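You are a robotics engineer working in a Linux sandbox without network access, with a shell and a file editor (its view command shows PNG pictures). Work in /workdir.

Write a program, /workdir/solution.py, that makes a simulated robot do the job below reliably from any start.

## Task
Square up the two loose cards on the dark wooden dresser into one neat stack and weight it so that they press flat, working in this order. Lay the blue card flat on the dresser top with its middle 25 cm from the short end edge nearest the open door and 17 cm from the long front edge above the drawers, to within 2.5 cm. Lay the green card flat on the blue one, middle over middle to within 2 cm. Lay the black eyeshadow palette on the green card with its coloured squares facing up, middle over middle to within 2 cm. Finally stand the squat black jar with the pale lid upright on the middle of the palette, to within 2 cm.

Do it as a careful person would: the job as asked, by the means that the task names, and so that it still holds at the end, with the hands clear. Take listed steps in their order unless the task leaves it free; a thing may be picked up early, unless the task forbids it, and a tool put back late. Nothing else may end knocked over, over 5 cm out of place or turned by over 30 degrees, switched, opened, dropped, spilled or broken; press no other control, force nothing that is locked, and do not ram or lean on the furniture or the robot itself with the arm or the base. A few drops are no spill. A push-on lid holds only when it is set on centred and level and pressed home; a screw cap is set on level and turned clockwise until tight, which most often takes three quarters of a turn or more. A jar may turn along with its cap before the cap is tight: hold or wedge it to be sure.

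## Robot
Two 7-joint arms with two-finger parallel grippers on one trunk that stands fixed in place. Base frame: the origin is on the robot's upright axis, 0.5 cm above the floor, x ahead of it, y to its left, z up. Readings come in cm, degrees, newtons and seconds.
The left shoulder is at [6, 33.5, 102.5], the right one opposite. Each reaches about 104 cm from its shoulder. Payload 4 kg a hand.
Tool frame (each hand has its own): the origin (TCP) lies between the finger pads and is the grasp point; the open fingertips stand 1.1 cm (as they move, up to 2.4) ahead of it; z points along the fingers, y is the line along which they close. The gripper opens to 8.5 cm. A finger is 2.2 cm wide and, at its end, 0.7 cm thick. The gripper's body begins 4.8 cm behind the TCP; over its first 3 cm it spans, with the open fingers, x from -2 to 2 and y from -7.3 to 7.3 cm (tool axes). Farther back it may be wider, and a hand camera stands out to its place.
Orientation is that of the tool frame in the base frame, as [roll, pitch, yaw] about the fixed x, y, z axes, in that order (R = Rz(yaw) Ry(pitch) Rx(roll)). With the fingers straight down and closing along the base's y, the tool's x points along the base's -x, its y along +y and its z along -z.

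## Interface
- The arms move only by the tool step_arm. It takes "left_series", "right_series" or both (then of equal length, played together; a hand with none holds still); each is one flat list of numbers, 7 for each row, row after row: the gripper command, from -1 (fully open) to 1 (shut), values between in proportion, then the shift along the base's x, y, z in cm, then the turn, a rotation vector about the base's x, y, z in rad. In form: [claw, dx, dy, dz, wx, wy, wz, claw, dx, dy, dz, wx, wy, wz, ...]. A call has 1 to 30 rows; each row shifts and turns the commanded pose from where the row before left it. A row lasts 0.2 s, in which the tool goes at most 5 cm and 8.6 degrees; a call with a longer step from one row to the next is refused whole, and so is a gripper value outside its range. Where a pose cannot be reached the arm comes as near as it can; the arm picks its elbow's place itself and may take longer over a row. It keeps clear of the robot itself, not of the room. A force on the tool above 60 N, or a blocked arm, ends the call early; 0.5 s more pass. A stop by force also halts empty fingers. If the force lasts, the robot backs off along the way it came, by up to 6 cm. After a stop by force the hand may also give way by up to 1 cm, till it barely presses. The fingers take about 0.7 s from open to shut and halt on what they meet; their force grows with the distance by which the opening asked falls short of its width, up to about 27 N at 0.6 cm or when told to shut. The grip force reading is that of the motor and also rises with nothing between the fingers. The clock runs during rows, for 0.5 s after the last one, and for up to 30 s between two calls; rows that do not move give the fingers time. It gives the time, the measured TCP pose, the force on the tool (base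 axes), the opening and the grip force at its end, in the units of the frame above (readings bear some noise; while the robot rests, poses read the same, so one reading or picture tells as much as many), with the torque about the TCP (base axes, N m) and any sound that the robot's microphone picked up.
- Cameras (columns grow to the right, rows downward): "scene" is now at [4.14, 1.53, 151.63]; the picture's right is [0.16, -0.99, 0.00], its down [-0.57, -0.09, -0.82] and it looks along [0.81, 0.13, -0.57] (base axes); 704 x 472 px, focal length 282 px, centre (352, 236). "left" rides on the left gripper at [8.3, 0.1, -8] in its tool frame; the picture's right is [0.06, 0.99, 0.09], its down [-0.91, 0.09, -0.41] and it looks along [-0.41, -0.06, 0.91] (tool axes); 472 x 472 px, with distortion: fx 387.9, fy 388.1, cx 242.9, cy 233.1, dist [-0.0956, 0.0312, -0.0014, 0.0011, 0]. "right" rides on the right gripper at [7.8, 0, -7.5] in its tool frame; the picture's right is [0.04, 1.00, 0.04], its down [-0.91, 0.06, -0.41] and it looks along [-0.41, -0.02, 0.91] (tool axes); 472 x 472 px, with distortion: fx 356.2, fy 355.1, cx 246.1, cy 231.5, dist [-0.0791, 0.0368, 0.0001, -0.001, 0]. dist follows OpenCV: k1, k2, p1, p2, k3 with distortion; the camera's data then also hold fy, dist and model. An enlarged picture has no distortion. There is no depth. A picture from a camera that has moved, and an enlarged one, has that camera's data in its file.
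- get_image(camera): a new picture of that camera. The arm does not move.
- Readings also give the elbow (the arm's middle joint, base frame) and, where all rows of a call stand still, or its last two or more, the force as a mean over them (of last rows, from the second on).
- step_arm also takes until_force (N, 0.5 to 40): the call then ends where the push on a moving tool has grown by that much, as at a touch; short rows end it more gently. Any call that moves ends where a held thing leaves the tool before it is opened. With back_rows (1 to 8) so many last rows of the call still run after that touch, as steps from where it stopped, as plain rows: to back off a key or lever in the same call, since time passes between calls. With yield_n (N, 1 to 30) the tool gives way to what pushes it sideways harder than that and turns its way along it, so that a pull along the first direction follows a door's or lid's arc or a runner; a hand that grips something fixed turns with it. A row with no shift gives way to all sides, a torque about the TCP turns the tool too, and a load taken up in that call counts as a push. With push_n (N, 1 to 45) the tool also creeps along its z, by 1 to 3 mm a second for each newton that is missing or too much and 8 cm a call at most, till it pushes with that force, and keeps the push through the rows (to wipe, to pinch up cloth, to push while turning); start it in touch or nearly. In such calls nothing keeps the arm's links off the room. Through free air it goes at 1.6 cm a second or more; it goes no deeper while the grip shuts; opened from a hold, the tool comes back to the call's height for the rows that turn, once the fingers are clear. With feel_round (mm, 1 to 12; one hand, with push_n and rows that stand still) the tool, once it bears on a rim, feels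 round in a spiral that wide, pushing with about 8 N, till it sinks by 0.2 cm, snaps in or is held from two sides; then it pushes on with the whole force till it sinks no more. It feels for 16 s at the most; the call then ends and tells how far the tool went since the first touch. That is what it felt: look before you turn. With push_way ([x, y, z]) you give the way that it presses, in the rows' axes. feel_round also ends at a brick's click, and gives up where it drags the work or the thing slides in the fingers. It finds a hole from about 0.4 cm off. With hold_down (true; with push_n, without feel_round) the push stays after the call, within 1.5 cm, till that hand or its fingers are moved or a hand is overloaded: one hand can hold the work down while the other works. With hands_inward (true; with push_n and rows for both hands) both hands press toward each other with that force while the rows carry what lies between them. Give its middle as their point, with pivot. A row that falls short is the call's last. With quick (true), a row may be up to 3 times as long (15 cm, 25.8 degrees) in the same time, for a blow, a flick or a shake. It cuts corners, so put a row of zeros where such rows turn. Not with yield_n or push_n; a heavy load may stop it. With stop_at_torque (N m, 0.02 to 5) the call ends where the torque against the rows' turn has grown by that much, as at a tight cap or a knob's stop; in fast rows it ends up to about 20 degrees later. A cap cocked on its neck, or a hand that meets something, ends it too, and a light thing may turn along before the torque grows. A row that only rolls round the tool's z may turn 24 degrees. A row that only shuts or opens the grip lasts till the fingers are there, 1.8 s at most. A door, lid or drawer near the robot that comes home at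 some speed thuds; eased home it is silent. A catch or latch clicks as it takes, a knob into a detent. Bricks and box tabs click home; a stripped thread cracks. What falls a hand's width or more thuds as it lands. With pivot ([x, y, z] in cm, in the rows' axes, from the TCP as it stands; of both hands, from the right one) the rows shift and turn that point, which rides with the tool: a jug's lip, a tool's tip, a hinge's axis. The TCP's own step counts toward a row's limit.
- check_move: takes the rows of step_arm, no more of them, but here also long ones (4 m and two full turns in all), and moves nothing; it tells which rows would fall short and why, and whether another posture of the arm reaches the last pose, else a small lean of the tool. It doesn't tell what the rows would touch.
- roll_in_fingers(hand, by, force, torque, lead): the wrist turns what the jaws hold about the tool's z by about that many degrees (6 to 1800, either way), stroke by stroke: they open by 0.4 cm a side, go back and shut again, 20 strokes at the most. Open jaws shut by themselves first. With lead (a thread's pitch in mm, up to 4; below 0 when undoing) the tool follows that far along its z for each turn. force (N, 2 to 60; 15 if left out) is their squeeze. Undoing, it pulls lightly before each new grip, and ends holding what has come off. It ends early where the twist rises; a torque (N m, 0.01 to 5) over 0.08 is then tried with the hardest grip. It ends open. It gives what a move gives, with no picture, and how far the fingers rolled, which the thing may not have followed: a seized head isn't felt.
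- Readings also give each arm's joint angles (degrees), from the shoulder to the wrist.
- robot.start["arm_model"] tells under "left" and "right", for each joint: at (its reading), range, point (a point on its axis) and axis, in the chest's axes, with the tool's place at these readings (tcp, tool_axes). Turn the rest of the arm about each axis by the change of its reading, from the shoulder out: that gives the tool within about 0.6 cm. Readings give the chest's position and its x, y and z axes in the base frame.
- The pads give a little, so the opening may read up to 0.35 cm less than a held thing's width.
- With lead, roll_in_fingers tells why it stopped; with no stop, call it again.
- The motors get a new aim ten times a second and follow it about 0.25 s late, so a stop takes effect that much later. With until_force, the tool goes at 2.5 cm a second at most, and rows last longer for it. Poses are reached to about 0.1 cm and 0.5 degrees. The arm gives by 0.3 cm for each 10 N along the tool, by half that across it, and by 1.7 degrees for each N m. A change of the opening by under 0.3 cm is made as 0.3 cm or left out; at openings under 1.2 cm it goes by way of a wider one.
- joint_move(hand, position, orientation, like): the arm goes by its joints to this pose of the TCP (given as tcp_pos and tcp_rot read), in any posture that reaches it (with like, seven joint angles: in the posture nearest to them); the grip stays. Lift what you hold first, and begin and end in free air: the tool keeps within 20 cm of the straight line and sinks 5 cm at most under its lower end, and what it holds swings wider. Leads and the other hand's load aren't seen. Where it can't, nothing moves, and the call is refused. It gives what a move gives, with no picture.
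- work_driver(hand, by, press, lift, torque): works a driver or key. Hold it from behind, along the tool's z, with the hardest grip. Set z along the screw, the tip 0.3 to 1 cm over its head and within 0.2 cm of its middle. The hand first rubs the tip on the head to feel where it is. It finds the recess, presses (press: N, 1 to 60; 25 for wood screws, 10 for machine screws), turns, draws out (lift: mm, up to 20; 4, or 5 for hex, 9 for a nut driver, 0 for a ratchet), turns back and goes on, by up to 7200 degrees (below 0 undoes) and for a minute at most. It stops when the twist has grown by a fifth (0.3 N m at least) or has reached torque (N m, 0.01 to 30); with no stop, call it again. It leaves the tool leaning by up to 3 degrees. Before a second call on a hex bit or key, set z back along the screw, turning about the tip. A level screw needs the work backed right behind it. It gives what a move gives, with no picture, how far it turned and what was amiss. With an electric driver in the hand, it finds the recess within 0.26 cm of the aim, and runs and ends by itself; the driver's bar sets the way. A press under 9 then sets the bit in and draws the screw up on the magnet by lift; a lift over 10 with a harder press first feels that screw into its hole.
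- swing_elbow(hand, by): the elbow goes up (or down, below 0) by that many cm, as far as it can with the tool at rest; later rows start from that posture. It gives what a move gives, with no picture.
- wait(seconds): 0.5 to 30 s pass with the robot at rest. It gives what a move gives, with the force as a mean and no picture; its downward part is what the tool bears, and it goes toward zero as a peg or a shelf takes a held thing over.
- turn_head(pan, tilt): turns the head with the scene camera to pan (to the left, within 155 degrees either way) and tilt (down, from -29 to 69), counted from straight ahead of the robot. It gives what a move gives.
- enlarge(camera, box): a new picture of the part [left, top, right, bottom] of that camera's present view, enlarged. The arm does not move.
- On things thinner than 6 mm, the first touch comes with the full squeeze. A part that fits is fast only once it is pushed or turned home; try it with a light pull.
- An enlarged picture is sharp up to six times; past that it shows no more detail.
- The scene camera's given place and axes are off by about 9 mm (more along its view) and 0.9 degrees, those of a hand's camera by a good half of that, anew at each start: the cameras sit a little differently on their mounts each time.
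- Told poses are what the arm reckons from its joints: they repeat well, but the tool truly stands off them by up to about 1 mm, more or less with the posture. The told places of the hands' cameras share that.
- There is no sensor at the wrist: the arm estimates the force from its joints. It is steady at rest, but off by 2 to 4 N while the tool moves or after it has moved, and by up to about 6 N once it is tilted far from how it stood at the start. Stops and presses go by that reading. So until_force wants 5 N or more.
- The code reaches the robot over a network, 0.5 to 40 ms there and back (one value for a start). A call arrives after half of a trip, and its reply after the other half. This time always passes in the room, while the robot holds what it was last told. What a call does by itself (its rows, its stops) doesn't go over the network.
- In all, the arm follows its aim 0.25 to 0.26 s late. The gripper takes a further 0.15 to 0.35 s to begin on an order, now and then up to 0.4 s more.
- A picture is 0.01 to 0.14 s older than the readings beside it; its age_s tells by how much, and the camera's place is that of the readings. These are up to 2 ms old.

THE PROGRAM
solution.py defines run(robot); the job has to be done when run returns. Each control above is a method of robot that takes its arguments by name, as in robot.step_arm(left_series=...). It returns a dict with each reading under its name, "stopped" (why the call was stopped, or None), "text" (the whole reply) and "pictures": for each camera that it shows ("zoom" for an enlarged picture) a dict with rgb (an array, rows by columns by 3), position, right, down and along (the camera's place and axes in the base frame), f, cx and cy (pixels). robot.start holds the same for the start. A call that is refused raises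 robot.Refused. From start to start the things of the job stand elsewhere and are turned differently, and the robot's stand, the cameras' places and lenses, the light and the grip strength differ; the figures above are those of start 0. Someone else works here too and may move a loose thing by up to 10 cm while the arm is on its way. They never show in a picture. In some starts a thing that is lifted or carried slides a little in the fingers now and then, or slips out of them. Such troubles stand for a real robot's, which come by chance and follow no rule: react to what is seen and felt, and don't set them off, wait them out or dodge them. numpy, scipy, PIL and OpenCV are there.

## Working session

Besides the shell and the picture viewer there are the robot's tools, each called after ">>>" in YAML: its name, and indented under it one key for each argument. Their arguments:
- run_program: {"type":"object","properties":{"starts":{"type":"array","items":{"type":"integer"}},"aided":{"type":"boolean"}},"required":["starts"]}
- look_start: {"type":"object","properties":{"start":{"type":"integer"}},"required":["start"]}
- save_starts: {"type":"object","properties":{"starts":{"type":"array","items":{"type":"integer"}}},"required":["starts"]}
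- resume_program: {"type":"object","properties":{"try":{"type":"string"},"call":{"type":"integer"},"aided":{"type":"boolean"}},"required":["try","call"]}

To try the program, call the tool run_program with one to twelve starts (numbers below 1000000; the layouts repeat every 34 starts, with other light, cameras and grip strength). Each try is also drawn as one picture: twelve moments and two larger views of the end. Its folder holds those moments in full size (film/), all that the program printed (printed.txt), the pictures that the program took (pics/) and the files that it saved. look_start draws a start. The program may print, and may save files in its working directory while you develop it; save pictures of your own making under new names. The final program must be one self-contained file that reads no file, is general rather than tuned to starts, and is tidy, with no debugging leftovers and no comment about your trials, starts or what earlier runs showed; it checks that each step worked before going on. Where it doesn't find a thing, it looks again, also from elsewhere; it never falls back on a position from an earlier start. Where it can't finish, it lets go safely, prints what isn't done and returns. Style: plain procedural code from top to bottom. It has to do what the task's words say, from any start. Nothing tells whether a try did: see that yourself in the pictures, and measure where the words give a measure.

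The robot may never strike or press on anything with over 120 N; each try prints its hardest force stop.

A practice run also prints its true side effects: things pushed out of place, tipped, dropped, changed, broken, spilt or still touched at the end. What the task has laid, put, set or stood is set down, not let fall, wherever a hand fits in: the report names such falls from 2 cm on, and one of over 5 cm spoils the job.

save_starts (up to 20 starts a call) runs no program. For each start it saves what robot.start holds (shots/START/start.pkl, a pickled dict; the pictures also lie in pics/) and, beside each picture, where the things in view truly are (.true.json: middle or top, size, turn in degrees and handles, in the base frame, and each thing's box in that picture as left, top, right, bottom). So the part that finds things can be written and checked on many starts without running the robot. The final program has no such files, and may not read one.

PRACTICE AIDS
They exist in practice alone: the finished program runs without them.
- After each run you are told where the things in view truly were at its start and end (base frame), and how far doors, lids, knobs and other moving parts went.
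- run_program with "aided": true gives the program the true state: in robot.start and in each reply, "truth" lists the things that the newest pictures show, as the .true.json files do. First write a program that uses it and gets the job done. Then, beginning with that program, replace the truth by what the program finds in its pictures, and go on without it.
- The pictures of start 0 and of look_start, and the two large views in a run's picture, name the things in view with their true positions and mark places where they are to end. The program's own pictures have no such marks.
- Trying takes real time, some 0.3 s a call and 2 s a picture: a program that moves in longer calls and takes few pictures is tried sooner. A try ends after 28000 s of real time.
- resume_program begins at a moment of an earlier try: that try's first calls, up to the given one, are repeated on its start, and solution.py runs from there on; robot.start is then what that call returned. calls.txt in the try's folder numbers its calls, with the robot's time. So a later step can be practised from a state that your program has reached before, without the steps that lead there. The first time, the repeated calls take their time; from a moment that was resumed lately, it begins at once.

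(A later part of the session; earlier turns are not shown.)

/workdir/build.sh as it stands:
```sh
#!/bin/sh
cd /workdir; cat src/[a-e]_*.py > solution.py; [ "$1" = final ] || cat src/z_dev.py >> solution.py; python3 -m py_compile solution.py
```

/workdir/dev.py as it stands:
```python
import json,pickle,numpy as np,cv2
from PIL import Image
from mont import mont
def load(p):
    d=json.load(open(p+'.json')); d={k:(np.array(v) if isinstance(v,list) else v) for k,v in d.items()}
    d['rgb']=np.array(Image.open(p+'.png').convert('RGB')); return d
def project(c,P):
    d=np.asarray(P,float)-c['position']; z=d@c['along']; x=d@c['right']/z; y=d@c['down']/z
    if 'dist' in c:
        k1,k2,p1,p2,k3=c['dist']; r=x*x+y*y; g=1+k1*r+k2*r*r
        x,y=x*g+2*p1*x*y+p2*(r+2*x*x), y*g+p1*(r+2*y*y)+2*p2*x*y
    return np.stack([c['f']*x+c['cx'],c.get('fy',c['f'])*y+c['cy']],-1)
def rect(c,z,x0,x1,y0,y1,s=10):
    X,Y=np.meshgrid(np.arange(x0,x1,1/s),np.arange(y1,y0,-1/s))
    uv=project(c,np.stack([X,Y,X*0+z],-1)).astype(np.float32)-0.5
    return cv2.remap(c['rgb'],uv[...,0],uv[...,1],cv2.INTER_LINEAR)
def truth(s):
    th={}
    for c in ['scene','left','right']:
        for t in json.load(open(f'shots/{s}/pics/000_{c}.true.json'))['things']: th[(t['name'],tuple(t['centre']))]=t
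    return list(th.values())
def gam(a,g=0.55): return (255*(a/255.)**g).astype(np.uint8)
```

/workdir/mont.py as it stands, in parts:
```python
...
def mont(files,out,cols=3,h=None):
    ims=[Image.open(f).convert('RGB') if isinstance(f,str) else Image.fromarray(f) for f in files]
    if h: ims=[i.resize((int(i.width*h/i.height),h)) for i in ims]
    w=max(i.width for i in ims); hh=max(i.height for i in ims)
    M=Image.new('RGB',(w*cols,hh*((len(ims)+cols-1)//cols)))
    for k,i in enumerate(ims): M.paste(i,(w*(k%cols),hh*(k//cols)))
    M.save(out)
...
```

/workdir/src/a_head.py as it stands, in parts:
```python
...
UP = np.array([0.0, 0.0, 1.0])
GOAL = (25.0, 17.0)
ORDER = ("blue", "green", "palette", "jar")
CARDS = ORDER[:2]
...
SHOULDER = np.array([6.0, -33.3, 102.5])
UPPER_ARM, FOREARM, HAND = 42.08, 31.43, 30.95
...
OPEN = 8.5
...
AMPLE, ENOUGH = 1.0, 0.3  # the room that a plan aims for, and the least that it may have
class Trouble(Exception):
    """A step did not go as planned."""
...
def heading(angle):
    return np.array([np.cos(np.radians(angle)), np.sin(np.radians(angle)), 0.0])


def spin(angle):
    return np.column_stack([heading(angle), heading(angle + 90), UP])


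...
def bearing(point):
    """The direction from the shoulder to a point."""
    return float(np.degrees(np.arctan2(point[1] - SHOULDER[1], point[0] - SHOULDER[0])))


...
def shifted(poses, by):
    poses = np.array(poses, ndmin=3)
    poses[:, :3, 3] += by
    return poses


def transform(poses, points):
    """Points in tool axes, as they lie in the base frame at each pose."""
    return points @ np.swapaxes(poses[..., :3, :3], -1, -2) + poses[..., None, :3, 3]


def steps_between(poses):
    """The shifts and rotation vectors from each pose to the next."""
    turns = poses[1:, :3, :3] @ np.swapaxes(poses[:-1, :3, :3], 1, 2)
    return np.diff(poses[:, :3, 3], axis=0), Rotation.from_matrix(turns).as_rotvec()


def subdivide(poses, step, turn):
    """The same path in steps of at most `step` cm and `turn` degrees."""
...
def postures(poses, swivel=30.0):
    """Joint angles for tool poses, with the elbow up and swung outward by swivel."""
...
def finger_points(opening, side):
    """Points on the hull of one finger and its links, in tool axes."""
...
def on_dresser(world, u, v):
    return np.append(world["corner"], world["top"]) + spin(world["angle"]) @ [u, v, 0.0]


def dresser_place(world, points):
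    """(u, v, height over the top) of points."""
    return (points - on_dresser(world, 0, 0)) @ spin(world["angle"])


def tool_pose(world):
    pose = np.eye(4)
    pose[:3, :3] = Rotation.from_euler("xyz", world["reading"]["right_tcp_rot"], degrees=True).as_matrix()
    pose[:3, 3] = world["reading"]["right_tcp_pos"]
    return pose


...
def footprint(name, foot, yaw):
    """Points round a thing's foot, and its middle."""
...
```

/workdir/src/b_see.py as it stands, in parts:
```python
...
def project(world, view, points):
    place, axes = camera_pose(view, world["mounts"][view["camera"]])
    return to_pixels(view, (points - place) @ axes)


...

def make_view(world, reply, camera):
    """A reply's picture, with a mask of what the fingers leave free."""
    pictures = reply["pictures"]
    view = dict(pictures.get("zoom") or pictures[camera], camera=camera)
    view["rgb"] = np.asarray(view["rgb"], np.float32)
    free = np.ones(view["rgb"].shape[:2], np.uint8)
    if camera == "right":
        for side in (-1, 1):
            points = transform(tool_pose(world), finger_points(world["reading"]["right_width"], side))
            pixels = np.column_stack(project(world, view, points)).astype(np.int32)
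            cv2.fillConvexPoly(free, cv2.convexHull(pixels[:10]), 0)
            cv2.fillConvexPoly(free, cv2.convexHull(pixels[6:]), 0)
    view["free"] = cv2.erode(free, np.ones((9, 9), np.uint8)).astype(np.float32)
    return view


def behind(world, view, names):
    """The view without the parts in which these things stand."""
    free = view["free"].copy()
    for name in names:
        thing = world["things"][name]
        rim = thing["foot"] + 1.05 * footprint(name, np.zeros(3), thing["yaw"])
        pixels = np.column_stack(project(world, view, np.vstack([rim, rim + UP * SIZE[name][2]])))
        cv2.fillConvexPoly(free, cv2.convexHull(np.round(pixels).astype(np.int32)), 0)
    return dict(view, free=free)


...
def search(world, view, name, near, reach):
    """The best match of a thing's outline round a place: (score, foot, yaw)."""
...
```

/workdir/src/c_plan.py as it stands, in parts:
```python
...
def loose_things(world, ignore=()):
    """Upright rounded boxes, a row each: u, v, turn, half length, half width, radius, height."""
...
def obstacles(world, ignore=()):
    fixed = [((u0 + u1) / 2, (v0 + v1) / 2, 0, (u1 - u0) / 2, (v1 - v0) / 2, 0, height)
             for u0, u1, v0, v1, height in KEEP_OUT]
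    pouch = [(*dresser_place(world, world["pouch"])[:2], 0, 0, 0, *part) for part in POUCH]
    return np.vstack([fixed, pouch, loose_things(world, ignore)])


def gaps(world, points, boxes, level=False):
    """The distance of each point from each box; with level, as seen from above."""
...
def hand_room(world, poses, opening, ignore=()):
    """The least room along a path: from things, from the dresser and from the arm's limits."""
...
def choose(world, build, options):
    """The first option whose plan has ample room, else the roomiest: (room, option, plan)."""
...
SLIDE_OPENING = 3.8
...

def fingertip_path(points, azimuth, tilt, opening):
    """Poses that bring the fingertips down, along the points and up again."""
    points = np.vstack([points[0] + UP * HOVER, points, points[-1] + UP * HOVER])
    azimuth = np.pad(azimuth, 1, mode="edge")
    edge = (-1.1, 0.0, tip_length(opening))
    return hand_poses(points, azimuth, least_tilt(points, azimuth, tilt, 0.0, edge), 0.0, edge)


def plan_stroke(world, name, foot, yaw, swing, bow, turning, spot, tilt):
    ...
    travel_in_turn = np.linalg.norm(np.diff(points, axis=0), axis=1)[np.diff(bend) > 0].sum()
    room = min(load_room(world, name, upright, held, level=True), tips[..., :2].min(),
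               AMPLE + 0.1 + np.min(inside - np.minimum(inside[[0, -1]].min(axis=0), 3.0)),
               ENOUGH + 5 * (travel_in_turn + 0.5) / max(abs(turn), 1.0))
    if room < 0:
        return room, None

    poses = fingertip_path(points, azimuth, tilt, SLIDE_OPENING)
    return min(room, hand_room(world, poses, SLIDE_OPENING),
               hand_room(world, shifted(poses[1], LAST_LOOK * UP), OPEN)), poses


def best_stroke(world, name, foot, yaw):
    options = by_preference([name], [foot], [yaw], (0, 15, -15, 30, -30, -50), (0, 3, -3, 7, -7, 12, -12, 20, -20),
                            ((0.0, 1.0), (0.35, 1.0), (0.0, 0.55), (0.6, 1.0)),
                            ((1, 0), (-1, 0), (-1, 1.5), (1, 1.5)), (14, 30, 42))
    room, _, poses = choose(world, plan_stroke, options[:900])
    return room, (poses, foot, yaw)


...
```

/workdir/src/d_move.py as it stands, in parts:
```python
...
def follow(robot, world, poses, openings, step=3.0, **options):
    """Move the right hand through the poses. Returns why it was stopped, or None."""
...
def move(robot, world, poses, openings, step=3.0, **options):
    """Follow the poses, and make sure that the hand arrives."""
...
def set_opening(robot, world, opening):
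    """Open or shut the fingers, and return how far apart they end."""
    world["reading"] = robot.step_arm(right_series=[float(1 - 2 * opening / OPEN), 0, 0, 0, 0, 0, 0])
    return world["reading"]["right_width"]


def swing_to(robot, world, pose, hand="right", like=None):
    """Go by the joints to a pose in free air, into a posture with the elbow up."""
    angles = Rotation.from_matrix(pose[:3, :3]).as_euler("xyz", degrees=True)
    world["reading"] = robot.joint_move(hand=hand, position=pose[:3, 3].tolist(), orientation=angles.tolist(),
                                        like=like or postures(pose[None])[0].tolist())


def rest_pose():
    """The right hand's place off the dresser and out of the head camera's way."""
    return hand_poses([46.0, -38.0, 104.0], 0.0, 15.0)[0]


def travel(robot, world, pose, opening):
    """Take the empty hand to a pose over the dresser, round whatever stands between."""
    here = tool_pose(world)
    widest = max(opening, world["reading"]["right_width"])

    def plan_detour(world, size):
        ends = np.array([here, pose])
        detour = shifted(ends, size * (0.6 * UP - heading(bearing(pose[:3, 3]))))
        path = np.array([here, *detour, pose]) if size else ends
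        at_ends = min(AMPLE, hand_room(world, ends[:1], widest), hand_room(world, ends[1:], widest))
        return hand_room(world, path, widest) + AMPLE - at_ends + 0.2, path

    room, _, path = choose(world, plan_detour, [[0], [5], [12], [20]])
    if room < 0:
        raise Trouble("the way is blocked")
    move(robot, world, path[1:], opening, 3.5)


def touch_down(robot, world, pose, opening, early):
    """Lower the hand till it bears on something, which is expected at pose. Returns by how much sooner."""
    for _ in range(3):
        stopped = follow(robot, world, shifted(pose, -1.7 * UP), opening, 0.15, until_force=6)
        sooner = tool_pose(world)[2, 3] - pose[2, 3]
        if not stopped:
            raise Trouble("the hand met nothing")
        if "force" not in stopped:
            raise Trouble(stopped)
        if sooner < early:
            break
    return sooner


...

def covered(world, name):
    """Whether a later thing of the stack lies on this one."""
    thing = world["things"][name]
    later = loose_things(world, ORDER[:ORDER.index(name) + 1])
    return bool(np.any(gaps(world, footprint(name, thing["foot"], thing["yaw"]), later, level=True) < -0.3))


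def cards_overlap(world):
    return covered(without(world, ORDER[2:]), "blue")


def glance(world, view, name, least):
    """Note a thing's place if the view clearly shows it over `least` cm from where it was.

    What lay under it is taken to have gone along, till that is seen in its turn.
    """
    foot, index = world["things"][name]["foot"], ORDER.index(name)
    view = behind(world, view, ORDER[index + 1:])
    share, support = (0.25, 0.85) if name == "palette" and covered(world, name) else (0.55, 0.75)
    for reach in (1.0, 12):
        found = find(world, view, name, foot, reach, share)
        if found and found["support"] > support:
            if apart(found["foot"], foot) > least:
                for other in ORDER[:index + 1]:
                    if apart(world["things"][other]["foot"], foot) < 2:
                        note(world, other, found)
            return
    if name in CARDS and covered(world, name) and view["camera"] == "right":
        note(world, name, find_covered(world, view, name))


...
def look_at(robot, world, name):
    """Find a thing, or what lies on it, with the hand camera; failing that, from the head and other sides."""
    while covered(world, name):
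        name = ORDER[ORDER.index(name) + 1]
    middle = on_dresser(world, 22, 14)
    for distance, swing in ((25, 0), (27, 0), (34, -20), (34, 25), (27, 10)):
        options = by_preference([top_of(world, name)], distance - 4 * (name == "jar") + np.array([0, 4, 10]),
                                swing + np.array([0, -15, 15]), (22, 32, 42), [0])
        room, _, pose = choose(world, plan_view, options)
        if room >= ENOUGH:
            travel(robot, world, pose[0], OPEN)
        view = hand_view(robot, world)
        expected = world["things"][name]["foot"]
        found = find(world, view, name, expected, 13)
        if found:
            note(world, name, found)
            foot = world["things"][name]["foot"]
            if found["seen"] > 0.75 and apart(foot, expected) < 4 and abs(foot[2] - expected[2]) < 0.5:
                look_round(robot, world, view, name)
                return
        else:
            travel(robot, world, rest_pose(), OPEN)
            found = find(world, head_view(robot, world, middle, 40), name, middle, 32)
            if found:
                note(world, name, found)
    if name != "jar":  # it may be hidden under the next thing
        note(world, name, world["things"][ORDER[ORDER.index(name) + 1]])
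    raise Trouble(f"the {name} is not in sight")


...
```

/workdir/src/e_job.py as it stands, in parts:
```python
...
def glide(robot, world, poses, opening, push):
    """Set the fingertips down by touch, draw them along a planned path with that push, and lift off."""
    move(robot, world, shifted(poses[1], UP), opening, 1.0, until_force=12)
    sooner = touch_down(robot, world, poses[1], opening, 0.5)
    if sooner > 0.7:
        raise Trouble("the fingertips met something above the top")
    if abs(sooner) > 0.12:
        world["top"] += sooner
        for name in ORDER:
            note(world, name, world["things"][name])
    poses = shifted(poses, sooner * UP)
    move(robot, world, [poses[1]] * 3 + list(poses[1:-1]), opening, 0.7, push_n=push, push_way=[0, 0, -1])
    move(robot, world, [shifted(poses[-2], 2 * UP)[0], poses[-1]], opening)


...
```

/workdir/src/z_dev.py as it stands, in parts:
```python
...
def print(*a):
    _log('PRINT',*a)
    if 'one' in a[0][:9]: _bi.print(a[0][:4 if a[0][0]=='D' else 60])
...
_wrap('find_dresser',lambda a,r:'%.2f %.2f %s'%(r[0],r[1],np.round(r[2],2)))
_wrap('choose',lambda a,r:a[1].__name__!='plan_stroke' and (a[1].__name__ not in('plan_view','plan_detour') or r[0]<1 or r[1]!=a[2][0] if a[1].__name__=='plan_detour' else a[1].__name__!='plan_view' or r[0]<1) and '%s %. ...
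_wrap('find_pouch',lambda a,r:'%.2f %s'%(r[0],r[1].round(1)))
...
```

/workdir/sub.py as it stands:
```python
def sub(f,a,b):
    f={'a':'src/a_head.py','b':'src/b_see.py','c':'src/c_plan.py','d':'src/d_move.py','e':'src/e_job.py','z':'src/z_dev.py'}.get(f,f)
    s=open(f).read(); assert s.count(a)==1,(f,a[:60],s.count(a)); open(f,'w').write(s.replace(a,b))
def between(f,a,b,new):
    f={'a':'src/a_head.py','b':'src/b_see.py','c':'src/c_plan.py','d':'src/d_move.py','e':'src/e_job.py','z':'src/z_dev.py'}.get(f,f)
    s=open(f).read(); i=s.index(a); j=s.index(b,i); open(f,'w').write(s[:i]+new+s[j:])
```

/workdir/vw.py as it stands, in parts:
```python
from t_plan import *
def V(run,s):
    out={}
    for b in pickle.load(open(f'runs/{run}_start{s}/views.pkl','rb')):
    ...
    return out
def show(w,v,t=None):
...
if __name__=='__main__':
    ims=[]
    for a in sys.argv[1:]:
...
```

View /workdir/v/a.png

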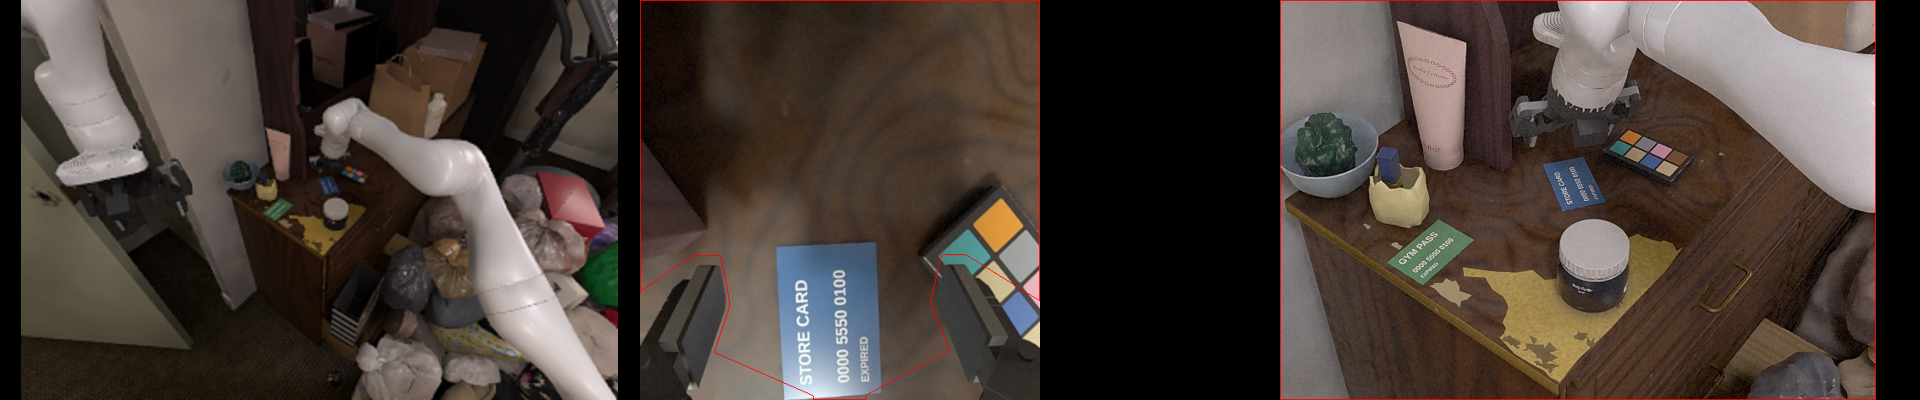

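```bash
cd /workdir && cat > /tmp/a.py <<'E'
import sys; sys.path.insert(0,'/workdir')
from vw import *
d=V('025','57')
w,v,t=d[52]
g=on_dresser(w,*GOAL)
room,(poses,_,_)=best_stroke(w,'blue',g,30.7)
print(room,len(poses))
fingers=np.vstack([finger_points(3.8,-1),finger_points(3.8,1)])
body=np.array([(0,0,z,3.9) for z in (-11,-14,-18,-22,-26,-31)]+[(6,y,-14.7,2.0) for y in (-3.2,0,3.2)]+[(*(w["eye"]-1.6*w["gaze"]),2.4)])
pts=np.vstack([fingers,body[:,:3]]); rad=np.append(np.zeros(len(fingers)),body[:,3])
for p in poses:
    r=gaps(w,transform(p,pts),obstacles(w,CARDS))-rad[:,None]; i=np.unravel_index(r.argmin(),r.shape)
    print(p[:3,3].round(1),'az %.0f'%(np.degrees(np.arctan2(p[1,2],p[0,2]))),'room %.2f'%r.min(),pts[i[0]].round(1),'box',i[1],dresser_place(w,transform(p,pts)[i[0]]).round(1),postures(p[None])[0].round())
w,v,t=d[53]
im=show(w,v); p=tool_pose(w)
for q,rr in zip(transform(p,pts),rad):
    c,r=project(w,v,q); cv2.circle(im,(int(c),int(r)),max(1,int(rr*v['f']/np.linalg.norm(q-v['position']))),(0,255,0),1)
for u in (20.6,23):
  a=project(w,v,on_dresser(w,u,24.3)); b=project(w,v,on_dresser(w,u,24.3)+30*UP); cv2.line(im,tuple(np.int32(a)),tuple(np.int32(b)),(255,255,0),1)
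cv2.imwrite('v/a.png',cv2.cvtColor(cv2.resize(im[:240,120:440],None,fx=3,fy=3),cv2.COLOR_RGB2BGR))
E
python3 /tmp/a.py | cut -c1-220
```

```text
1.320311646668781 10
[84.5 -3.4 91.9] az 14 room 2.66 [ 1.1 -3.3  1.1] box 2 [24.  21.8 13.3] [ 14.  64. -33.  37.  41.  55. -24.]
[84.7 -3.3 80.9] az 14 room 1.71 [1.1 3.3 1.1] box 8 [29.3 17.9  2.2] [ 14.  72. -32.  37.  43.  50. -25.]
[84.5 -2.6 80.9] az 16 room 1.98 [ 1.1 -3.3  1.1] box 2 [23.4 22.4  2.2] [ 14.  72. -32.  37.  42.  50. -23.]
[84.4 -2.  80.9] az 18 room 1.64 [ 1.1 -3.3  1.1] box 2 [22.9 22.7  2.2] [ 15.  72. -32.  36.  40.  49. -20.]
[84.4 -1.7 80.9] az 20 room 1.44 [ 1.1 -2.6  2.3] box 2 [23.5 22.9  1.1] [ 14.  72. -32.  37.  40.  48. -18.]
[84.5 -1.7 80.9] az 22 room 1.32 [ 8.5  0.1 -9.5] box 2 [26.1 22.3 15. ] [ 14.  72. -32.  37.  38.  48. -14.]
[84.7 -1.8 80.9] az 24 room 1.43 [ 8.5  0.1 -9.5] box 2 [26.3 22.3 15. ] [ 13.  72. -32.  36.  36.  48. -10.]
[84.9 -2.2 80.9] az 26 room 1.77 [ 1.1 -2.6  2.3] box 2 [23.8 22.7  1.2] [ 12.  72. -32.  37.  34.  47.  -7.]
[85.2 -2.9 80.9] az 28 room 1.73 [-1.1  3.3  1.1] box 8 [28.8 17.8  1.1] [ 11.  72. -32.  37.  32.  46.  -3.]
[85.1 -2.9 91.9] az 28 room 2.32 [ 1.1 -3.3  1.1] box 2 [23.4 22.  13.3] [ 11.  64. -33.  37.  31.  51.  -2.]
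```

View /workdir/v/a.png

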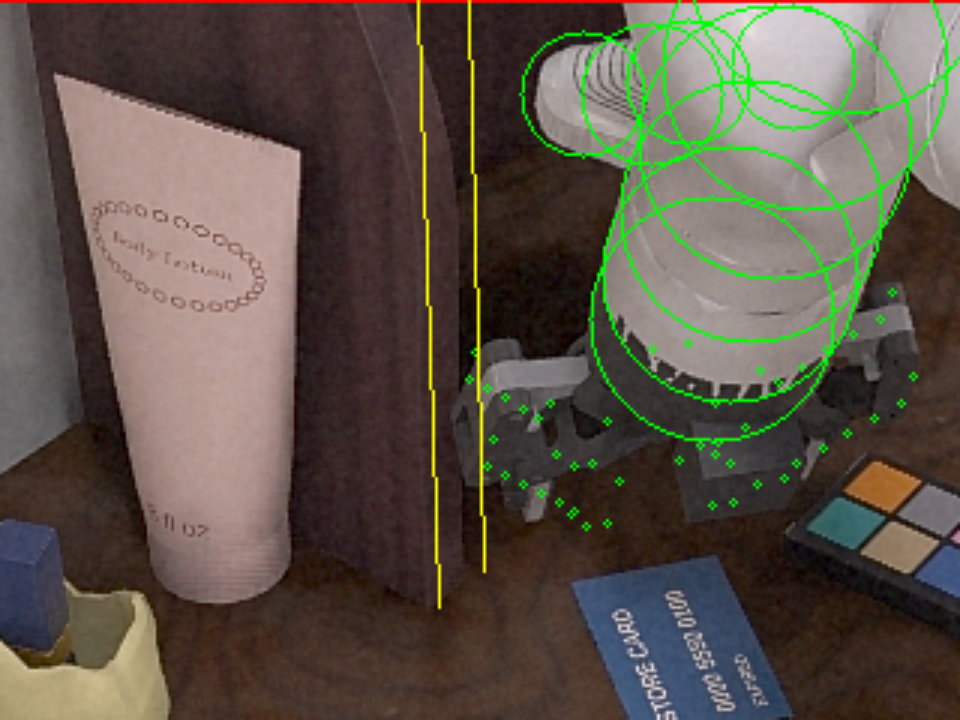

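```bash
cd /workdir && cat mkx.py; cat > x3.py <<'E'
def go(robot,world):
    def rep(tag):
        r=robot.wait(seconds=0.6); world['reading']=r; p=tool_pose(world); R=p[:3,:3]
        F=np.array(r['right_wrist_force'])-F0[0]; T=np.array(r['right_ft_torque'])-F0[1]
        f=F@R; t=T@R
        _bi.print(tag,dresser_place(world,p[:3,3]).round(2),'az %.0f'%(np.degrees(np.arctan2(p[1,2],p[0,2]))),'Fuv',(F@spin(world['angle'])).round(0),'Ftool',f.round(0),'pt',(100*np.cross(f,t)/(f@f+1e-6)).round(1))
    F0=[0,0]
    set_opening(robot,world,3.8)
    for az,h in ((20,0.4),(20,3.0),(35,0.4)):
        start=fingertip_path(np.array([[85.0,-4.0,world['top']+h]]*2),[az,az],14,3.8)[1]
        move(robot,world,start,3.8,1.0,until_force=10)
        r=robot.wait(seconds=0.6); F0[:]=np.array(r['right_wrist_force']),np.array(r['right_ft_torque'])
        s=follow(robot,world,shifted(start,[0,5,0]),3.8,0.15,until_force=20)
        rep('%s %s %s'%(az,h,bool(s)))
        _bi.print('  model room %.2f'%hand_room(world,tool_pose(world)[None],3.8),tool_pose(world)[:3,3])
        move(robot,world,start,3.8,1.0)
E
python3 mkx.py 025 57 52 x3.py
```

```text
"""mkx.py RUN START N script.py : dev build whose run(robot) gets `world` as of view N; script defines go(robot,world)"""
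from vw import *
import base64,subprocess
w=V(sys.argv[1],sys.argv[2])[int(sys.argv[3])][0]
h=[v for n,(_,v,_) in V(sys.argv[1],sys.argv[2]).items()][0]; w['head']={k:x for k,x in h.items() if k not in('rgb','free')}
subprocess.run('./build.sh')
open('solution.py','a').write('\n'+open(sys.argv[4]).read()+f'''
import base64
def _run(robot):
    world=_pk.loads(base64.b64decode({base64.b64encode(pickle.dumps(w))!r})); world['head']['rgb']=np.zeros((472,704,3))
    world['reading']=robot.wait(seconds=0.5) if 'right_tcp_pos' not in robot.start else robot.start
    go(robot,world)
''')
```

>>> resume_program:
  try: "025_start57"
  call: 51
  aided: true

```text
start 57: the program crashed; ended at 150 s after 19 calls; force stops 0; side effects: the hand isn't clear of g shadow; picture: runs/026_start57/film.png
truly, at the start (base frame, cm): expired card middle [67.3, 6.3, 78.3], turned -131.0 degrees; expired card middle [70.5, 12.3, 78.3], turned -127.0 degrees; eyeshadow palette middle [86.4, -13.5, 78.9], turned -125.0 degrees; body butter jar middle [65.2, -5.7, 81.7], turned -111.0 degrees; lid middle [65.2, -5.7, 84.7], turned -111.0 degrees; lipstick middle [77.4, 17.2, 82.9], turned -105.0 degrees; lipstick pouch middle [77.0, 16.4, 81.2], turned -105.0 degrees
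truly, at the end (base frame, cm): expired card middle [82.1, -4.0, 78.3], turned -74.0 degrees; expired card middle [70.5, 12.3, 78.3], turned -127.0 degrees; eyeshadow palette middle [86.4, -13.5, 78.9], turned -125.0 degrees; body butter jar middle [65.2, -5.7, 81.7], turned -111.0 degrees; body lotion tube middle [86.7, 12.3, 87.5], turned -118.0 degrees; lid middle [65.2, -5.7, 84.7], turned -111.0 degrees; dresser top left drawer middle [86.4, -12.6, 62.4], slid to 0.0 (shut 0.0, open 30.6); lipstick pouch middle [77.0, 16.4, 81.2], turned -105.0 degrees; lipstick middle [77.4, 17.2, 82.9], turned -105.0 degrees; cloth basket middle [109.7, -7.9, 81.9], turned -129.0 degrees; hair tint bowl middle [82.7, 25.4, 81.1], turned -129.0 degrees; shower cap middle [82.4, 25.4, 82.9], turned -129.0 degrees; paper bag middle [108.3, -30.5, 95.9], turned -129.0 degrees; dresser middle left drawer middle [86.4, -12.6, 39.5], slid to 0.0 (shut 0.0, open 30.6)
truly, parts that move: dresser top left drawer slides from 0 (shut) to 306 (open) mm: 0 at the start, 0 to 0 on the way, 0 at the end; dresser middle left drawer slides from 0 (shut) to 306 (open) mm: 0 at the start, 0 to 0 on the way, 0 at the end
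20 0.4 False [23.26 22.06  2.82] az 21 Fuv [ 1. -7.  1.] Ftool [-4.  4. -3.] pt [-1.9 -4.8 -3.2]
  model room -0.85 [84.76  0.84 81.16]
20 3.0 False [23.27 22.04  5.44] az 19 Fuv [-0. -6.  0.] Ftool [-5.  3. -3.] pt [ 0.  -2.3 -2.3]
  model room -0.83 [84.76  0.82 83.78]
35 0.4 False [23.46 21.96  2.92] az 35 Fuv [ 1. -6.  2.] Ftool [-4.  3. -4.] pt [-0.8 -0.8  0.1]
  model room -0.98 [84.86  0.64 81.26]
Traceback (most recent call last):
  File "solution.py", line 1429, in run
    _pk.dump(_W,open('views.pkl','wb')); w=_pk.loads(_W[-1])[1]
                                                     ~~^^^^
IndexError: list index out of range
```

```bash
cd /workdir && python3 - <<'E'
from sub import *
sub('z',"_pk.dump(_W,open('views.pkl','wb')); w=_pk.loads(_W[-1])[1]","_pk.dump(_W,open('views.pkl','wb')); w=_pk.loads(_W[-1])[1] if _W else {}")
E
cat > x3.py <<'E'
def go(robot,world):
    room,(poses,_,_)=best_stroke(world,'blue',on_dresser(world,*GOAL),30.7)
    poses=shifted(poses,-0.04*UP)
    P=np.array([tool_pose(world)]+[poses[1]]*3+list(poses[1:-1])); rows=[]
    for k in range(len(P)-1):
        sh,tu=steps_between(subdivide(P[k:k+2],0.7,3.5)); rows+=[[1-2*3.8/OPEN,*a,*b] for a,b in zip(sh,tu)]
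    for a,b in ((0,7),(7,8),(8,9),(9,10),(10,13)):
        r=robot.step_arm(right_series=np.ravel(rows[a:b]).tolist(),push_n=9,push_way=[0,0,-1])
        t=[x for x in robot.get_image(camera='right')['truth'] if x['name']=='expired card'][0]
        _bi.print(b,r['right_tcp_pos'],r['right_wrist_force'],r['right_ft_torque'],r['right_width'],(r['stopped'] or '')[:20],t['centre'],t['yaw'])
E
python3 mkx.py 025 57 52 x3.py
```

```text
(no output)
```

>>> resume_program:
  try: "025_start57"
  call: 56
  aided: true

```text
start 57: the program ran to its end; ended at 123 s after 10 calls; force stops 0; side effects: old card is still touched; picture: runs/027_start57/film.png
truly, at the start (base frame, cm): expired card middle [67.3, 6.3, 78.3], turned -131.0 degrees; expired card middle [70.5, 12.3, 78.3], turned -127.0 degrees; eyeshadow palette middle [86.4, -13.5, 78.9], turned -125.0 degrees; body butter jar middle [65.2, -5.7, 81.7], turned -111.0 degrees; lid middle [65.2, -5.7, 84.7], turned -111.0 degrees; lipstick middle [77.4, 17.2, 82.9], turned -105.0 degrees; lipstick pouch middle [77.0, 16.4, 81.2], turned -105.0 degrees
truly, at the end (base frame, cm): expired card middle [82.7, -3.6, 78.3], turned -64.0 degrees; expired card middle [70.5, 12.3, 78.3], turned -127.0 degrees; eyeshadow palette middle [86.4, -13.5, 78.9], turned -125.0 degrees; body butter jar middle [65.2, -5.7, 81.7], turned -111.0 degrees; body lotion tube middle [86.7, 12.3, 87.5], turned -118.0 degrees; lipstick pouch middle [77.0, 16.4, 81.2], turned -105.0 degrees; lid middle [65.2, -5.7, 84.7], turned -111.0 degrees; dresser top left drawer middle [86.4, -12.6, 62.4], slid to 0.0 (shut 0.0, open 30.6); lipstick middle [77.4, 17.2, 82.9], turned -105.0 degrees; cloth basket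 middle [109.7, -7.9, 81.9], turned -129.0 degrees; hair tint bowl middle [82.7, 25.4, 81.1], turned -129.0 degrees; shower cap middle [82.4, 25.4, 82.9], turned -129.0 degrees; paper bag middle [108.3, -30.5, 95.9], turned -129.0 degrees; dresser middle left drawer middle [86.4, -12.6, 39.5], slid to 0.0 (shut 0.0, open 30.6)
truly, parts that move: dresser top left drawer slides from 0 (shut) to 306 (open) mm: 0 at the start, 0 to 0 on the way, 0 at the end; dresser middle left drawer slides from 0 (shut) to 306 (open) mm: 0 at the start, 0 to 0 on the way, 0 at the end
7 [84.73, -2.61, 80.84] [-0.9, -6.0, 8.6] [0.21, -0.2, 0.25] 3.87  [82.2, -3.6, 78.3] -71.0
8 [84.69, -2.17, 80.84] [-0.8, -4.9, 7.9] [0.09, -0.23, 0.23] 3.87  [82.2, -3.3, 78.3] -70.0
9 [84.73, -2.04, 80.85] [-3.6, -5.3, 9.2] [0.15, -0.21, 0.22] 3.87  [82.3, -3.3, 78.3] -69.0
10 [84.81, -1.96, 80.83] [-4.4, -3.7, 9.0] [0.15, -0.16, 0.25] 3.87  [82.3, -3.3, 78.3] -67.0
13 [85.16, -2.42, 80.86] [-3.5, 2.5, 8.5] [0.27, -0.13, 0.11] 3.87  [82.7, -3.6, 78.3] -64.0
```

```bash
cd /workdir && cat > x3.py <<'E'
def go(robot,world):
    room,(poses,_,_)=best_stroke(world,'blue',on_dresser(world,*GOAL),30.7)
    poses=shifted(poses,-0.04*UP)
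    for P,o in (([poses[1]]*3+list(poses[1:-1]),{}),(shifted(poses[-2],[-8,0,0]),dict(until_force=25)),(poses[-2],dict(until_force=25)),(shifted(poses[-2],[-8,0,0]),dict(until_force=15))):
        s=follow(robot,world,P,3.8,0.7,push_n=9,push_way=[0,0,-1],**o); r=world['reading']
        t=[x for x in robot.get_image(camera='right')['truth'] if x['name']=='expired card'][0]
        _bi.print(r['t'],r['right_tcp_pos'],r['right_wrist_force'],(r['stopped'] or '')[:80],t['centre'],t['yaw'])
E
python3 mkx.py 025 57 52 x3.py
```

```text
(no output)
```

>>> resume_program:
  try: "025_start57"
  call: 56
  aided: true

```text
start 57: the program ran to its end; ended at 131 s after 8 calls; force stops 0; side effects: old card is still touched; picture: runs/028_start57/film.png
truly, at the start (base frame, cm): expired card middle [67.3, 6.3, 78.3], turned -131.0 degrees; expired card middle [70.5, 12.3, 78.3], turned -127.0 degrees; eyeshadow palette middle [86.4, -13.5, 78.9], turned -125.0 degrees; body butter jar middle [65.2, -5.7, 81.7], turned -111.0 degrees; lid middle [65.2, -5.7, 84.7], turned -111.0 degrees; lipstick middle [77.4, 17.2, 82.9], turned -105.0 degrees; lipstick pouch middle [77.0, 16.4, 81.2], turned -105.0 degrees
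truly, at the end (base frame, cm): expired card middle [76.1, -4.4, 78.3], turned -65.0 degrees; expired card middle [70.5, 12.3, 78.3], turned -127.0 degrees; eyeshadow palette middle [86.4, -13.5, 78.9], turned -125.0 degrees; body butter jar middle [65.2, -5.7, 81.7], turned -111.0 degrees; lid middle [65.2, -5.7, 84.7], turned -111.0 degrees; body lotion tube middle [86.7, 12.3, 87.5], turned -118.0 degrees; lipstick pouch middle [77.0, 16.4, 81.2], turned -105.0 degrees; lipstick middle [77.4, 17.2, 82.9], turned -105.0 degrees; dresser top left drawer middle [86.4, -12.6, 62.4], slid to 0.0 (shut 0.0, open 30.6); hair tint bowl middle [82.7, 25.4, 81.1], turned -129.0 degrees; shower cap middle [82.4, 25.4, 82.9], turned -129.0 degrees; cloth basket middle [109.7, -7.9, 81.9], turned -129.0 degrees; paper bag middle [108.3, -30.5, 95.9], turned -129.0 degrees; dresser middle left drawer middle [86.4, -12.6, 39.5], slid to 0.0 (shut 0.0, open 30.6)
truly, parts that move: dresser top left drawer slides from 0 (shut) to 306 (open) mm: 0 at the start, 0 to 0 on the way, 0 at the end; dresser middle left drawer slides from 0 (shut) to 306 (open) mm: 0 at the start, 0 to 0 on the way, 0 at the end
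120.5 [85.15, -2.36, 80.83] [-3.4, 2.3, 9.3]  [82.7, -3.5, 78.3] -63.0
124.2 [77.72, -3.36, 80.84] [3.1, 1.9, 9.6]  [75.7, -4.8, 78.3] -64.0
127.7 [84.72, -2.77, 80.87] [-6.3, 0.5, 10.3]  [82.2, -3.9, 78.3] -64.0
131.2 [77.82, -2.98, 80.84] [3.5, -0.8, 8.5]  [76.1, -4.4, 78.3] -65.0
```

```bash
cd /workdir && cat > /tmp/a.py <<'E'
import glob,re,numpy as np
out=[]
for f in sorted(glob.glob('runs/0[12]*/log.txt')):
    Q=[]
    for l in open(f):
        m=re.search(r'^#(\d+).* q \[([^\]]*)\]',l)
        if m and int(m[1])>3: Q.append([int(m[1])]+[int(x) for x in m[2].split()])
    if len(Q)<30: continue
    Q=np.array(Q); i=Q[:,6].argmin()
    out.append((Q[i,6],f[5:-8],Q[i,0],Q[:,3].max(),Q[:,3].min(),np.abs(Q[:,7]).max(),Q[:,6].max(),np.abs(Q[:,5]).max(),Q[:,4].min()))
out.sort()
for o in out[:12]: print(*o)
A=np.array([o[3:] for o in out if o[0]>0]); print(len(out),'max j3,min j3,|j7|,j6,|j5|,min j4',np.percentile(A,[0,50,90,100],axis=0))
E
python3 /tmp/a.py; cat > /tmp/a.py <<'E'
import sys; sys.path.insert(0,'/workdir')
from vw import *
d=V('025','83')
for n in (38,42,51,55):
    w=d[n][0]; p=tool_pose(w)
    print(np.round(w['reading']['right_joint angles']),[postures(p[None],s)[0][5].round() for s in (10,20,30,45)],'tilt',np.degrees(np.arccos(-p[2,2])).round())
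E
python3 /tmp/a.py; cat t_job.py | cut -c1-220
```

```text
-94 025_start83 114 120 -79 176 77 133 34
-84 023_start16 52 72 -81 175 106 139 34
-84 024_start49 53 72 -78 176 106 130 33
-7 019_start34 118 2 -84 114 107 119 22
-7 024_start31 81 17 -93 85 106 112 32
-5 024_start86 85 16 -92 80 106 112 29
-4 025_start57 112 17 -84 78 105 112 29
-2 015_start11 106 1 -71 86 77 73 31
-1 024_start19 72 12 -94 80 104 114 30
-1 025_start53 115 12 -92 80 104 114 30
6 015_start2 94 28 -73 100 78 71 32
6 020_start31 322 -7 -96 82 106 112 22
54 max j3,min j3,|j7|,j6,|j5|,min j4 [[-30.  -98.   75.   76.   70.   22. ]
 [-15.  -80.5  85.  105.  113.   32. ]
 [ -2.3 -72.  116.  108.  117.   35. ]
 [ 28.  -71.  126.  108.  119.   38. ]]
[ 10.  57. -51.  58.  51.  61. -27.] [np.float64(52.0), np.float64(53.0), np.float64(56.0), np.float64(62.0)] tilt 22.0
[  9.  54. -29.  86.  89.  15. -71.] [np.float64(5.0), np.float64(13.0), np.float64(21.0), np.float64(32.0)] tilt 42.0
[  57.   50.   51.   72.  132.  -56. -152.] [np.float64(46.0), np.float64(48.0), np.float64(52.0), np.float64(59.0)] tilt 22.0
[  46.   65.   50.   49.  130.  -68. -159.] [np.float64(59.0), np.float64(61.0), np.float64(63.0), np.float64(67.0)] tilt 14.0
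"""offline dry run of the job logic with ideal actions"""
import t_plan as T
from t_plan import *
def dry(w,verbose=True):
    out=[]; rooms=[]
    uv=lambda f:'(%.0f,%.0f)'%tuple(dresser_place(w,f)[:2])
    T.look_at=lambda *a:None
    def sl(r,w,n,s): out.append('slide %s%s'%(n[0],uv(s[1]))); note(w,n,dict(foot=s[1],yaw=s[2]))
    def tr(r,w,n,p): out.append('move %s%s t%.0f'%(n[0],uv(p[1]),np.degrees(np.arccos(-p[0][0][0,2,2])))); note(w,n,dict(foot=p[1],yaw=p[2]))
    T.slide,T.transfer=sl,tr
    for n in('move','set_opening','swing_to','head_view','travel','hand_view'): setattr(T,n,lambda *a,**k:None)
    if hasattr(T,'lay_green'): T.lay_green=lambda r,w,p,c:(note(w,'green',w['things']['blue']))
    T.find=lambda w,v,n,near,r:dict(foot=near)
    if not hasattr(T,'_c'): T._c=T.choose
    def ch(w_,b,o):
        r=T._c(w_,b,o)
        if b.__name__ in('plan_slide','plan_carry') and r[0]<.7: out.append('[%.2f]'%r[0])
        return r
    T.choose=ch
    t=time.time(); ok=False
    for k in range(16):
        left=remaining(w,True)
        if not left: ok=True; break
        try: {'blue':place_blue,'green':place_green}.get(left[0],lambda r,w:place_on_stack(r,w,left[0]))(None,w)
        except Trouble as e:
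            if 'had to' not in str(e): out.append('!!%s: %s'%(left[0],e)); break
    return ok,' '.join(out).replace('slide ','').replace('move ','').replace('(25,17)','*')+' %.0fs'%(time.time()-t)
if __name__=='__main__':
    for s in map(int,sys.argv[1:]): print(s,dry(W(s))[1])
```

```bash
cd /workdir && python3 - <<'E'
from sub import *
between('b','def make_view(','def behind(','''def make_view(world, reply, camera):
    """A reply's picture, with a mask of what the fingers and the arm leave free."""
    pictures, pose = reply["pictures"], tool_pose(world)
    view = dict(pictures.get("zoom") or pictures[camera], camera=camera)
    view["rgb"] = np.asarray(view["rgb"], np.float32)
    free = np.ones(view["rgb"].shape[:2], np.uint8)
    for side in (-1, 1):
        points = transform(pose, finger_points(world["reading"]["right_width"], side))
        pixels = np.column_stack(project(world, view, points)).astype(np.int32)
        cv2.fillConvexPoly(free, cv2.convexHull(pixels[:10]), 0)
        cv2.fillConvexPoly(free, cv2.convexHull(pixels[6:]), 0)
    if camera == "scene":
        joints = [SHOULDER, world["reading"]["right_elbow"], *transform(pose, np.outer([-HAND, -7], UP))]
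        for start, end, radius in zip(joints, joints[1:], (6.5, 5.5, 4.5)):
            for point in np.linspace(start, end, 20):
                size = view["f"] * radius / max((point - view["position"]) @ view["along"], radius)
                cv2.circle(free, np.int32(project(world, view, point)).tolist(), int(size), 0, -1)
    view["free"] = cv2.erode(free, np.ones((9, 9), np.uint8)).astype(np.float32)
    return view


''')
between('d','def travel(','def touch_down(','''def way_to(world, pose, opening):
    """A path for the empty hand, round whatever stands between it and the pose."""
    ends = np.array([tool_pose(world), pose])
    widest = max(opening, world["reading"]["right_width"])
    at_ends = min(AMPLE, hand_room(world, ends[:1], widest), hand_room(world, ends[1:], widest))
    for size in (0, 5, 12, 20):
        detour = shifted(ends, size * (0.6 * UP - heading(bearing(pose[:3, 3]))))
        path = np.array([ends[0], *detour, pose]) if size else ends
        if hand_room(world, path, widest) > at_ends - 0.2 - 0.05 * size:
            return path[1:]
    raise Trouble("the way is blocked")


def travel(robot, world, pose, opening):
    """Take the empty hand to a pose; a wrist that has bent over backward is first set right off the dresser."""
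    if world["reading"]["right_joint angles"][5] < 0:
        follow(robot, world, way_to(world, rest_pose(), opening), opening)
        swing_to(robot, world, rest_pose())
    move(robot, world, way_to(world, pose, opening), opening, 3.5)


''')
between('d','def covered(','def glance(','''def covers(world, name):
    """The later things of the stack that lie on this one."""
    thing, count = world["things"][name], ORDER.index(name) + 1
    rim = footprint(name, thing["foot"], thing["yaw"])
    distances = gaps(world, rim, loose_things(world, ORDER[:count]), level=True).min(axis=0)
    return [other for other, distance in zip(ORDER[count:], distances) if distance < -0.3]


''')
sub('d','''    while covered(world, name):
        name = ORDER[ORDER.index(name) + 1]
''','''    while covers(world, name):
        name = covers(world, name)[-1]
''')
sub('e','opening, 0.7, push_n=push, push_way=[0, 0, -1])','opening, 0.7,\n         push_n=push, push_way=[0, 0, -1], until_force=22)')
sub('c','''    return min(room, hand_room(world, poses, SLIDE_OPENING),
''','''    wrist_bend = max(0.7, (postures(poses)[:, 5].min() - 15) / 10)  # a straight wrist may flip over
    return min(room, wrist_bend, hand_room(world, poses, SLIDE_OPENING),
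''')
E
sed -i 's/cards_overlap(world)/"green" in covers(world, "blue")/g; s/if not "green" in covers/if "green" not in covers/; s/\bcovered(world/covers(world/g' src/d_move.py src/e_job.py; grep -n 'covers(\|covered(' src/*.py | cut -c1-170; cat sub.py; head -3 t_plan.py
```

```text
src/b_see.py:202:def find_covered(world, view, name):
src/d_move.py:181:def covers(world, name):
src/d_move.py:196:    share, support = (0.25, 0.85) if name == "palette" and covers(world, name) else (0.55, 0.75)
src/d_move.py:205:    if name in CARDS and covers(world, name) and view["camera"] == "right":
src/d_move.py:206:        note(world, name, find_covered(world, view, name))
src/d_move.py:221:    while covers(world, name):
src/d_move.py:222:        name = covers(world, name)[-1]
src/e_job.py:142:    if "green" not in covers(world, "blue"):
src/e_job.py:186:    if "green" in covers(world, "blue") and world.get("clings"):
src/e_job.py:188:    elif "green" in covers(world, "blue"):
src/e_job.py:210:    if not covers(world, "blue") and plan_stack(without(world, ["green"]), swing)[0] < ENOUGH / 2:
src/e_job.py:215:        if off > CLOSE or (untidy and fussy and not covers(world, name)):
def sub(f,a,b):
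    f={'a':'src/a_head.py','b':'src/b_see.py','c':'src/c_plan.py','d':'src/d_move.py','e':'src/e_job.py','z':'src/z_dev.py'}.get(f,f)
    s=open(f).read(); assert s.count(a)==1,(f,a[:60],s.count(a)); open(f,'w').write(s.replace(a,b))
def between(f,a,b,new):
    f={'a':'src/a_head.py','b':'src/b_see.py','c':'src/c_plan.py','d':'src/d_move.py','e':'src/e_job.py','z':'src/z_dev.py'}.get(f,f)
    s=open(f).read(); i=s.index(a); j=s.index(b,i); open(f,'w').write(s[:i]+new+s[j:])
import pickle,time,glob,sys,json,os
exec(''.join(open(f).read() for f in sorted(glob.glob('src/[a-e]_*.py'))))
import dev
```

```bash
cd /workdir && python3 - <<'E'
from sub import *
between('d','def way_to(','def travel(','''def way_to(world, pose, opening):
    """A path for the empty hand, round whatever stands between it and the pose."""
    ends, widest = np.array([tool_pose(world), pose]), max(opening, world["reading"]["right_width"])
    room, _, path = choose(world, plan_detour, [[ends, widest, size] for size in (0, 5, 12, 20)])
    if room < 0:
        raise Trouble("the way is blocked")
    return path[1:]


''')
sub('c','def fingertip_path(','''def plan_detour(world, ends, opening, size):
    """From one pose to another, by `size` cm upward and nearer to the robot; as much room as at the ends will do."""
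    detour = shifted(ends, size * (0.6 * UP - heading(bearing(ends[1, :3, 3]))))
    path = np.array([ends[0], *detour, ends[1]]) if size else ends
    at_ends = min(AMPLE, hand_room(world, ends[:1], opening), hand_room(world, ends[1:], opening))
    return hand_room(world, path, opening) + AMPLE - at_ends + 0.2, path


def fingertip_path(''')
sub('z',"r[1]!=a[2][0] if","r[1][2]!=0 if")
sub('z',"for x in r[1] if not callable(x)]","for x in r[1] if not callable(x) and np.ndim(x)<2]")
E
./build.sh; cat > /tmp/a.py <<'E'
import sys; sys.path.insert(0,'/workdir')
from vw import *
ims=[]
for r,s,ns in (('025','83',(36,78)),('025','57',(53,62))):
  d=V(r,s)
  for n in ns:
    w,v,t=d[n]
    v=make_view(w,{'pictures':{'zoom':v}},'scene'); ims.append(show(w,v))
    b=w['things']['blue']['foot']; glance(w,v,'blue',1.0); print(n,b.round(1),w['things']['blue']['foot'].round(1))
dev.mont(ims,'v/a.png',4,h=270)
E
python3 /tmp/a.py | cut -c1-200; (python3 t_job.py 0 1 2 3 4 5 6 7 8 9 10 11 12 13 14 15 16 > /tmp/j1 2>&1 &  python3 t_job.py 17 18 19 20 21 22 23 24 25 26 27 28 29 30 31 32 33 > /tmp/j2 2>&1; wait); cat /tmp/j1 /tmp/j2 | cut -c1-140
```

```text
36 [ 80.1 -15.8  78.2] [ 80.1 -15.8  78.2]
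78 [ 80.1 -15.8  78.2] [ 80.1 -15.8  78.2]
53 [82.1 -4.1 78.3] [82.1 -4.1 78.3]
62 [82.3 -3.9 78.3] [82.3 -3.9 78.3]
0 j(5,6) t22 p(35,8) t60 b* g(3,21) g(1,19) p* t45 j* t37 12s
1 [0.54] b(15,17) b* g(1,19) p* t24 j* t25 34s
2 p(35,8) t27 b(20,17) b* g(1,19) p* t24 j* t22 16s
3 [0.65] b(20,17) b* g(1,19) p* t27 j* t25 28s
4 p(35,8) t24 b(16,16) b* g(1,21) [0.51] p* t24 j* t22 8s
5 p(35,8) t30 b(20,16) b* g(1,19) p* t24 j* t25 14s
6 p(35,8) t33 b* g(1,19) p* t24 j* t22 5s
7 [0.58] b* b* g(1,17) p* t33 j* t31 33s
8 p(38,11) t30 b(15,16) b* g(1,19) p* t24 j* t22 33s
9 j(20,6) t22 b* g(1,17) j(13,6) t22 p* t33 j* t31 36s
10 b* g(1,21) p* t24 j* t22 5s
11 b(15,15) b* g(1,21) p* t24 j* t22 8s
12 b* g(1,19) p* t27 j* t31 4s
13 j(5,5) t22 b* g(1,21) [0.42] p* t24 j* t22 2s
14 b* b* g(1,17) p* t27 j* t28 30s
15 b* g(1,21) p* t24 j* t22 34s
16 b* g(1,21) p* t24 j* t22 32s
17 p(38,16) t24 b(16,16) b* g(1,19) p* t24 j* t22 7s
18 b(15,16) b* g(1,17) p* t30 j* t25 35s
19 b(16,16) b* g(1,19) p* t33 j* t28 35s
20 [0.59] b(20,17) b* g(1,19) p* t24 j* t22 35s
21 [0.49] b* b* g(1,19) p* t24 j* t22 28s
22 b(20,16) b* g(1,21) p* t24 j* t22 37s
23 b* g(1,19) p* t30 j* t25 4s
24 [0.62] b(20,17) b* g(1,19) p* t51 j* t31 30s
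25 p(35,8) t24 [0.67] b(15,16) b* g(1,19) p* t24 j* t25 27s
26 j(8,6) t22 b* g(1,19) p* t27 j* t31 4s
27 [0.52] b(20,16) b* g(1,21) p* t24 j* t22 32s
28 p(35,8) t36 [0.63] b* b* g(1,17) p* t30 j* t34 31s
29 b(16,15) b* g(1,21) [0.49] p* t24 j* t22 6s
30 b* g(1,19) p* t27 j* t22 5s
31 p(35,8) t24 b(20,17) b* g(1,19) p* t24 j* t22 15s
32 p(38,13) t24 b* g(1,21) p* t24 j* t22 4s
33 [0.51] b(20,17) b* g(1,19) p* t24 j* t22 26s
```

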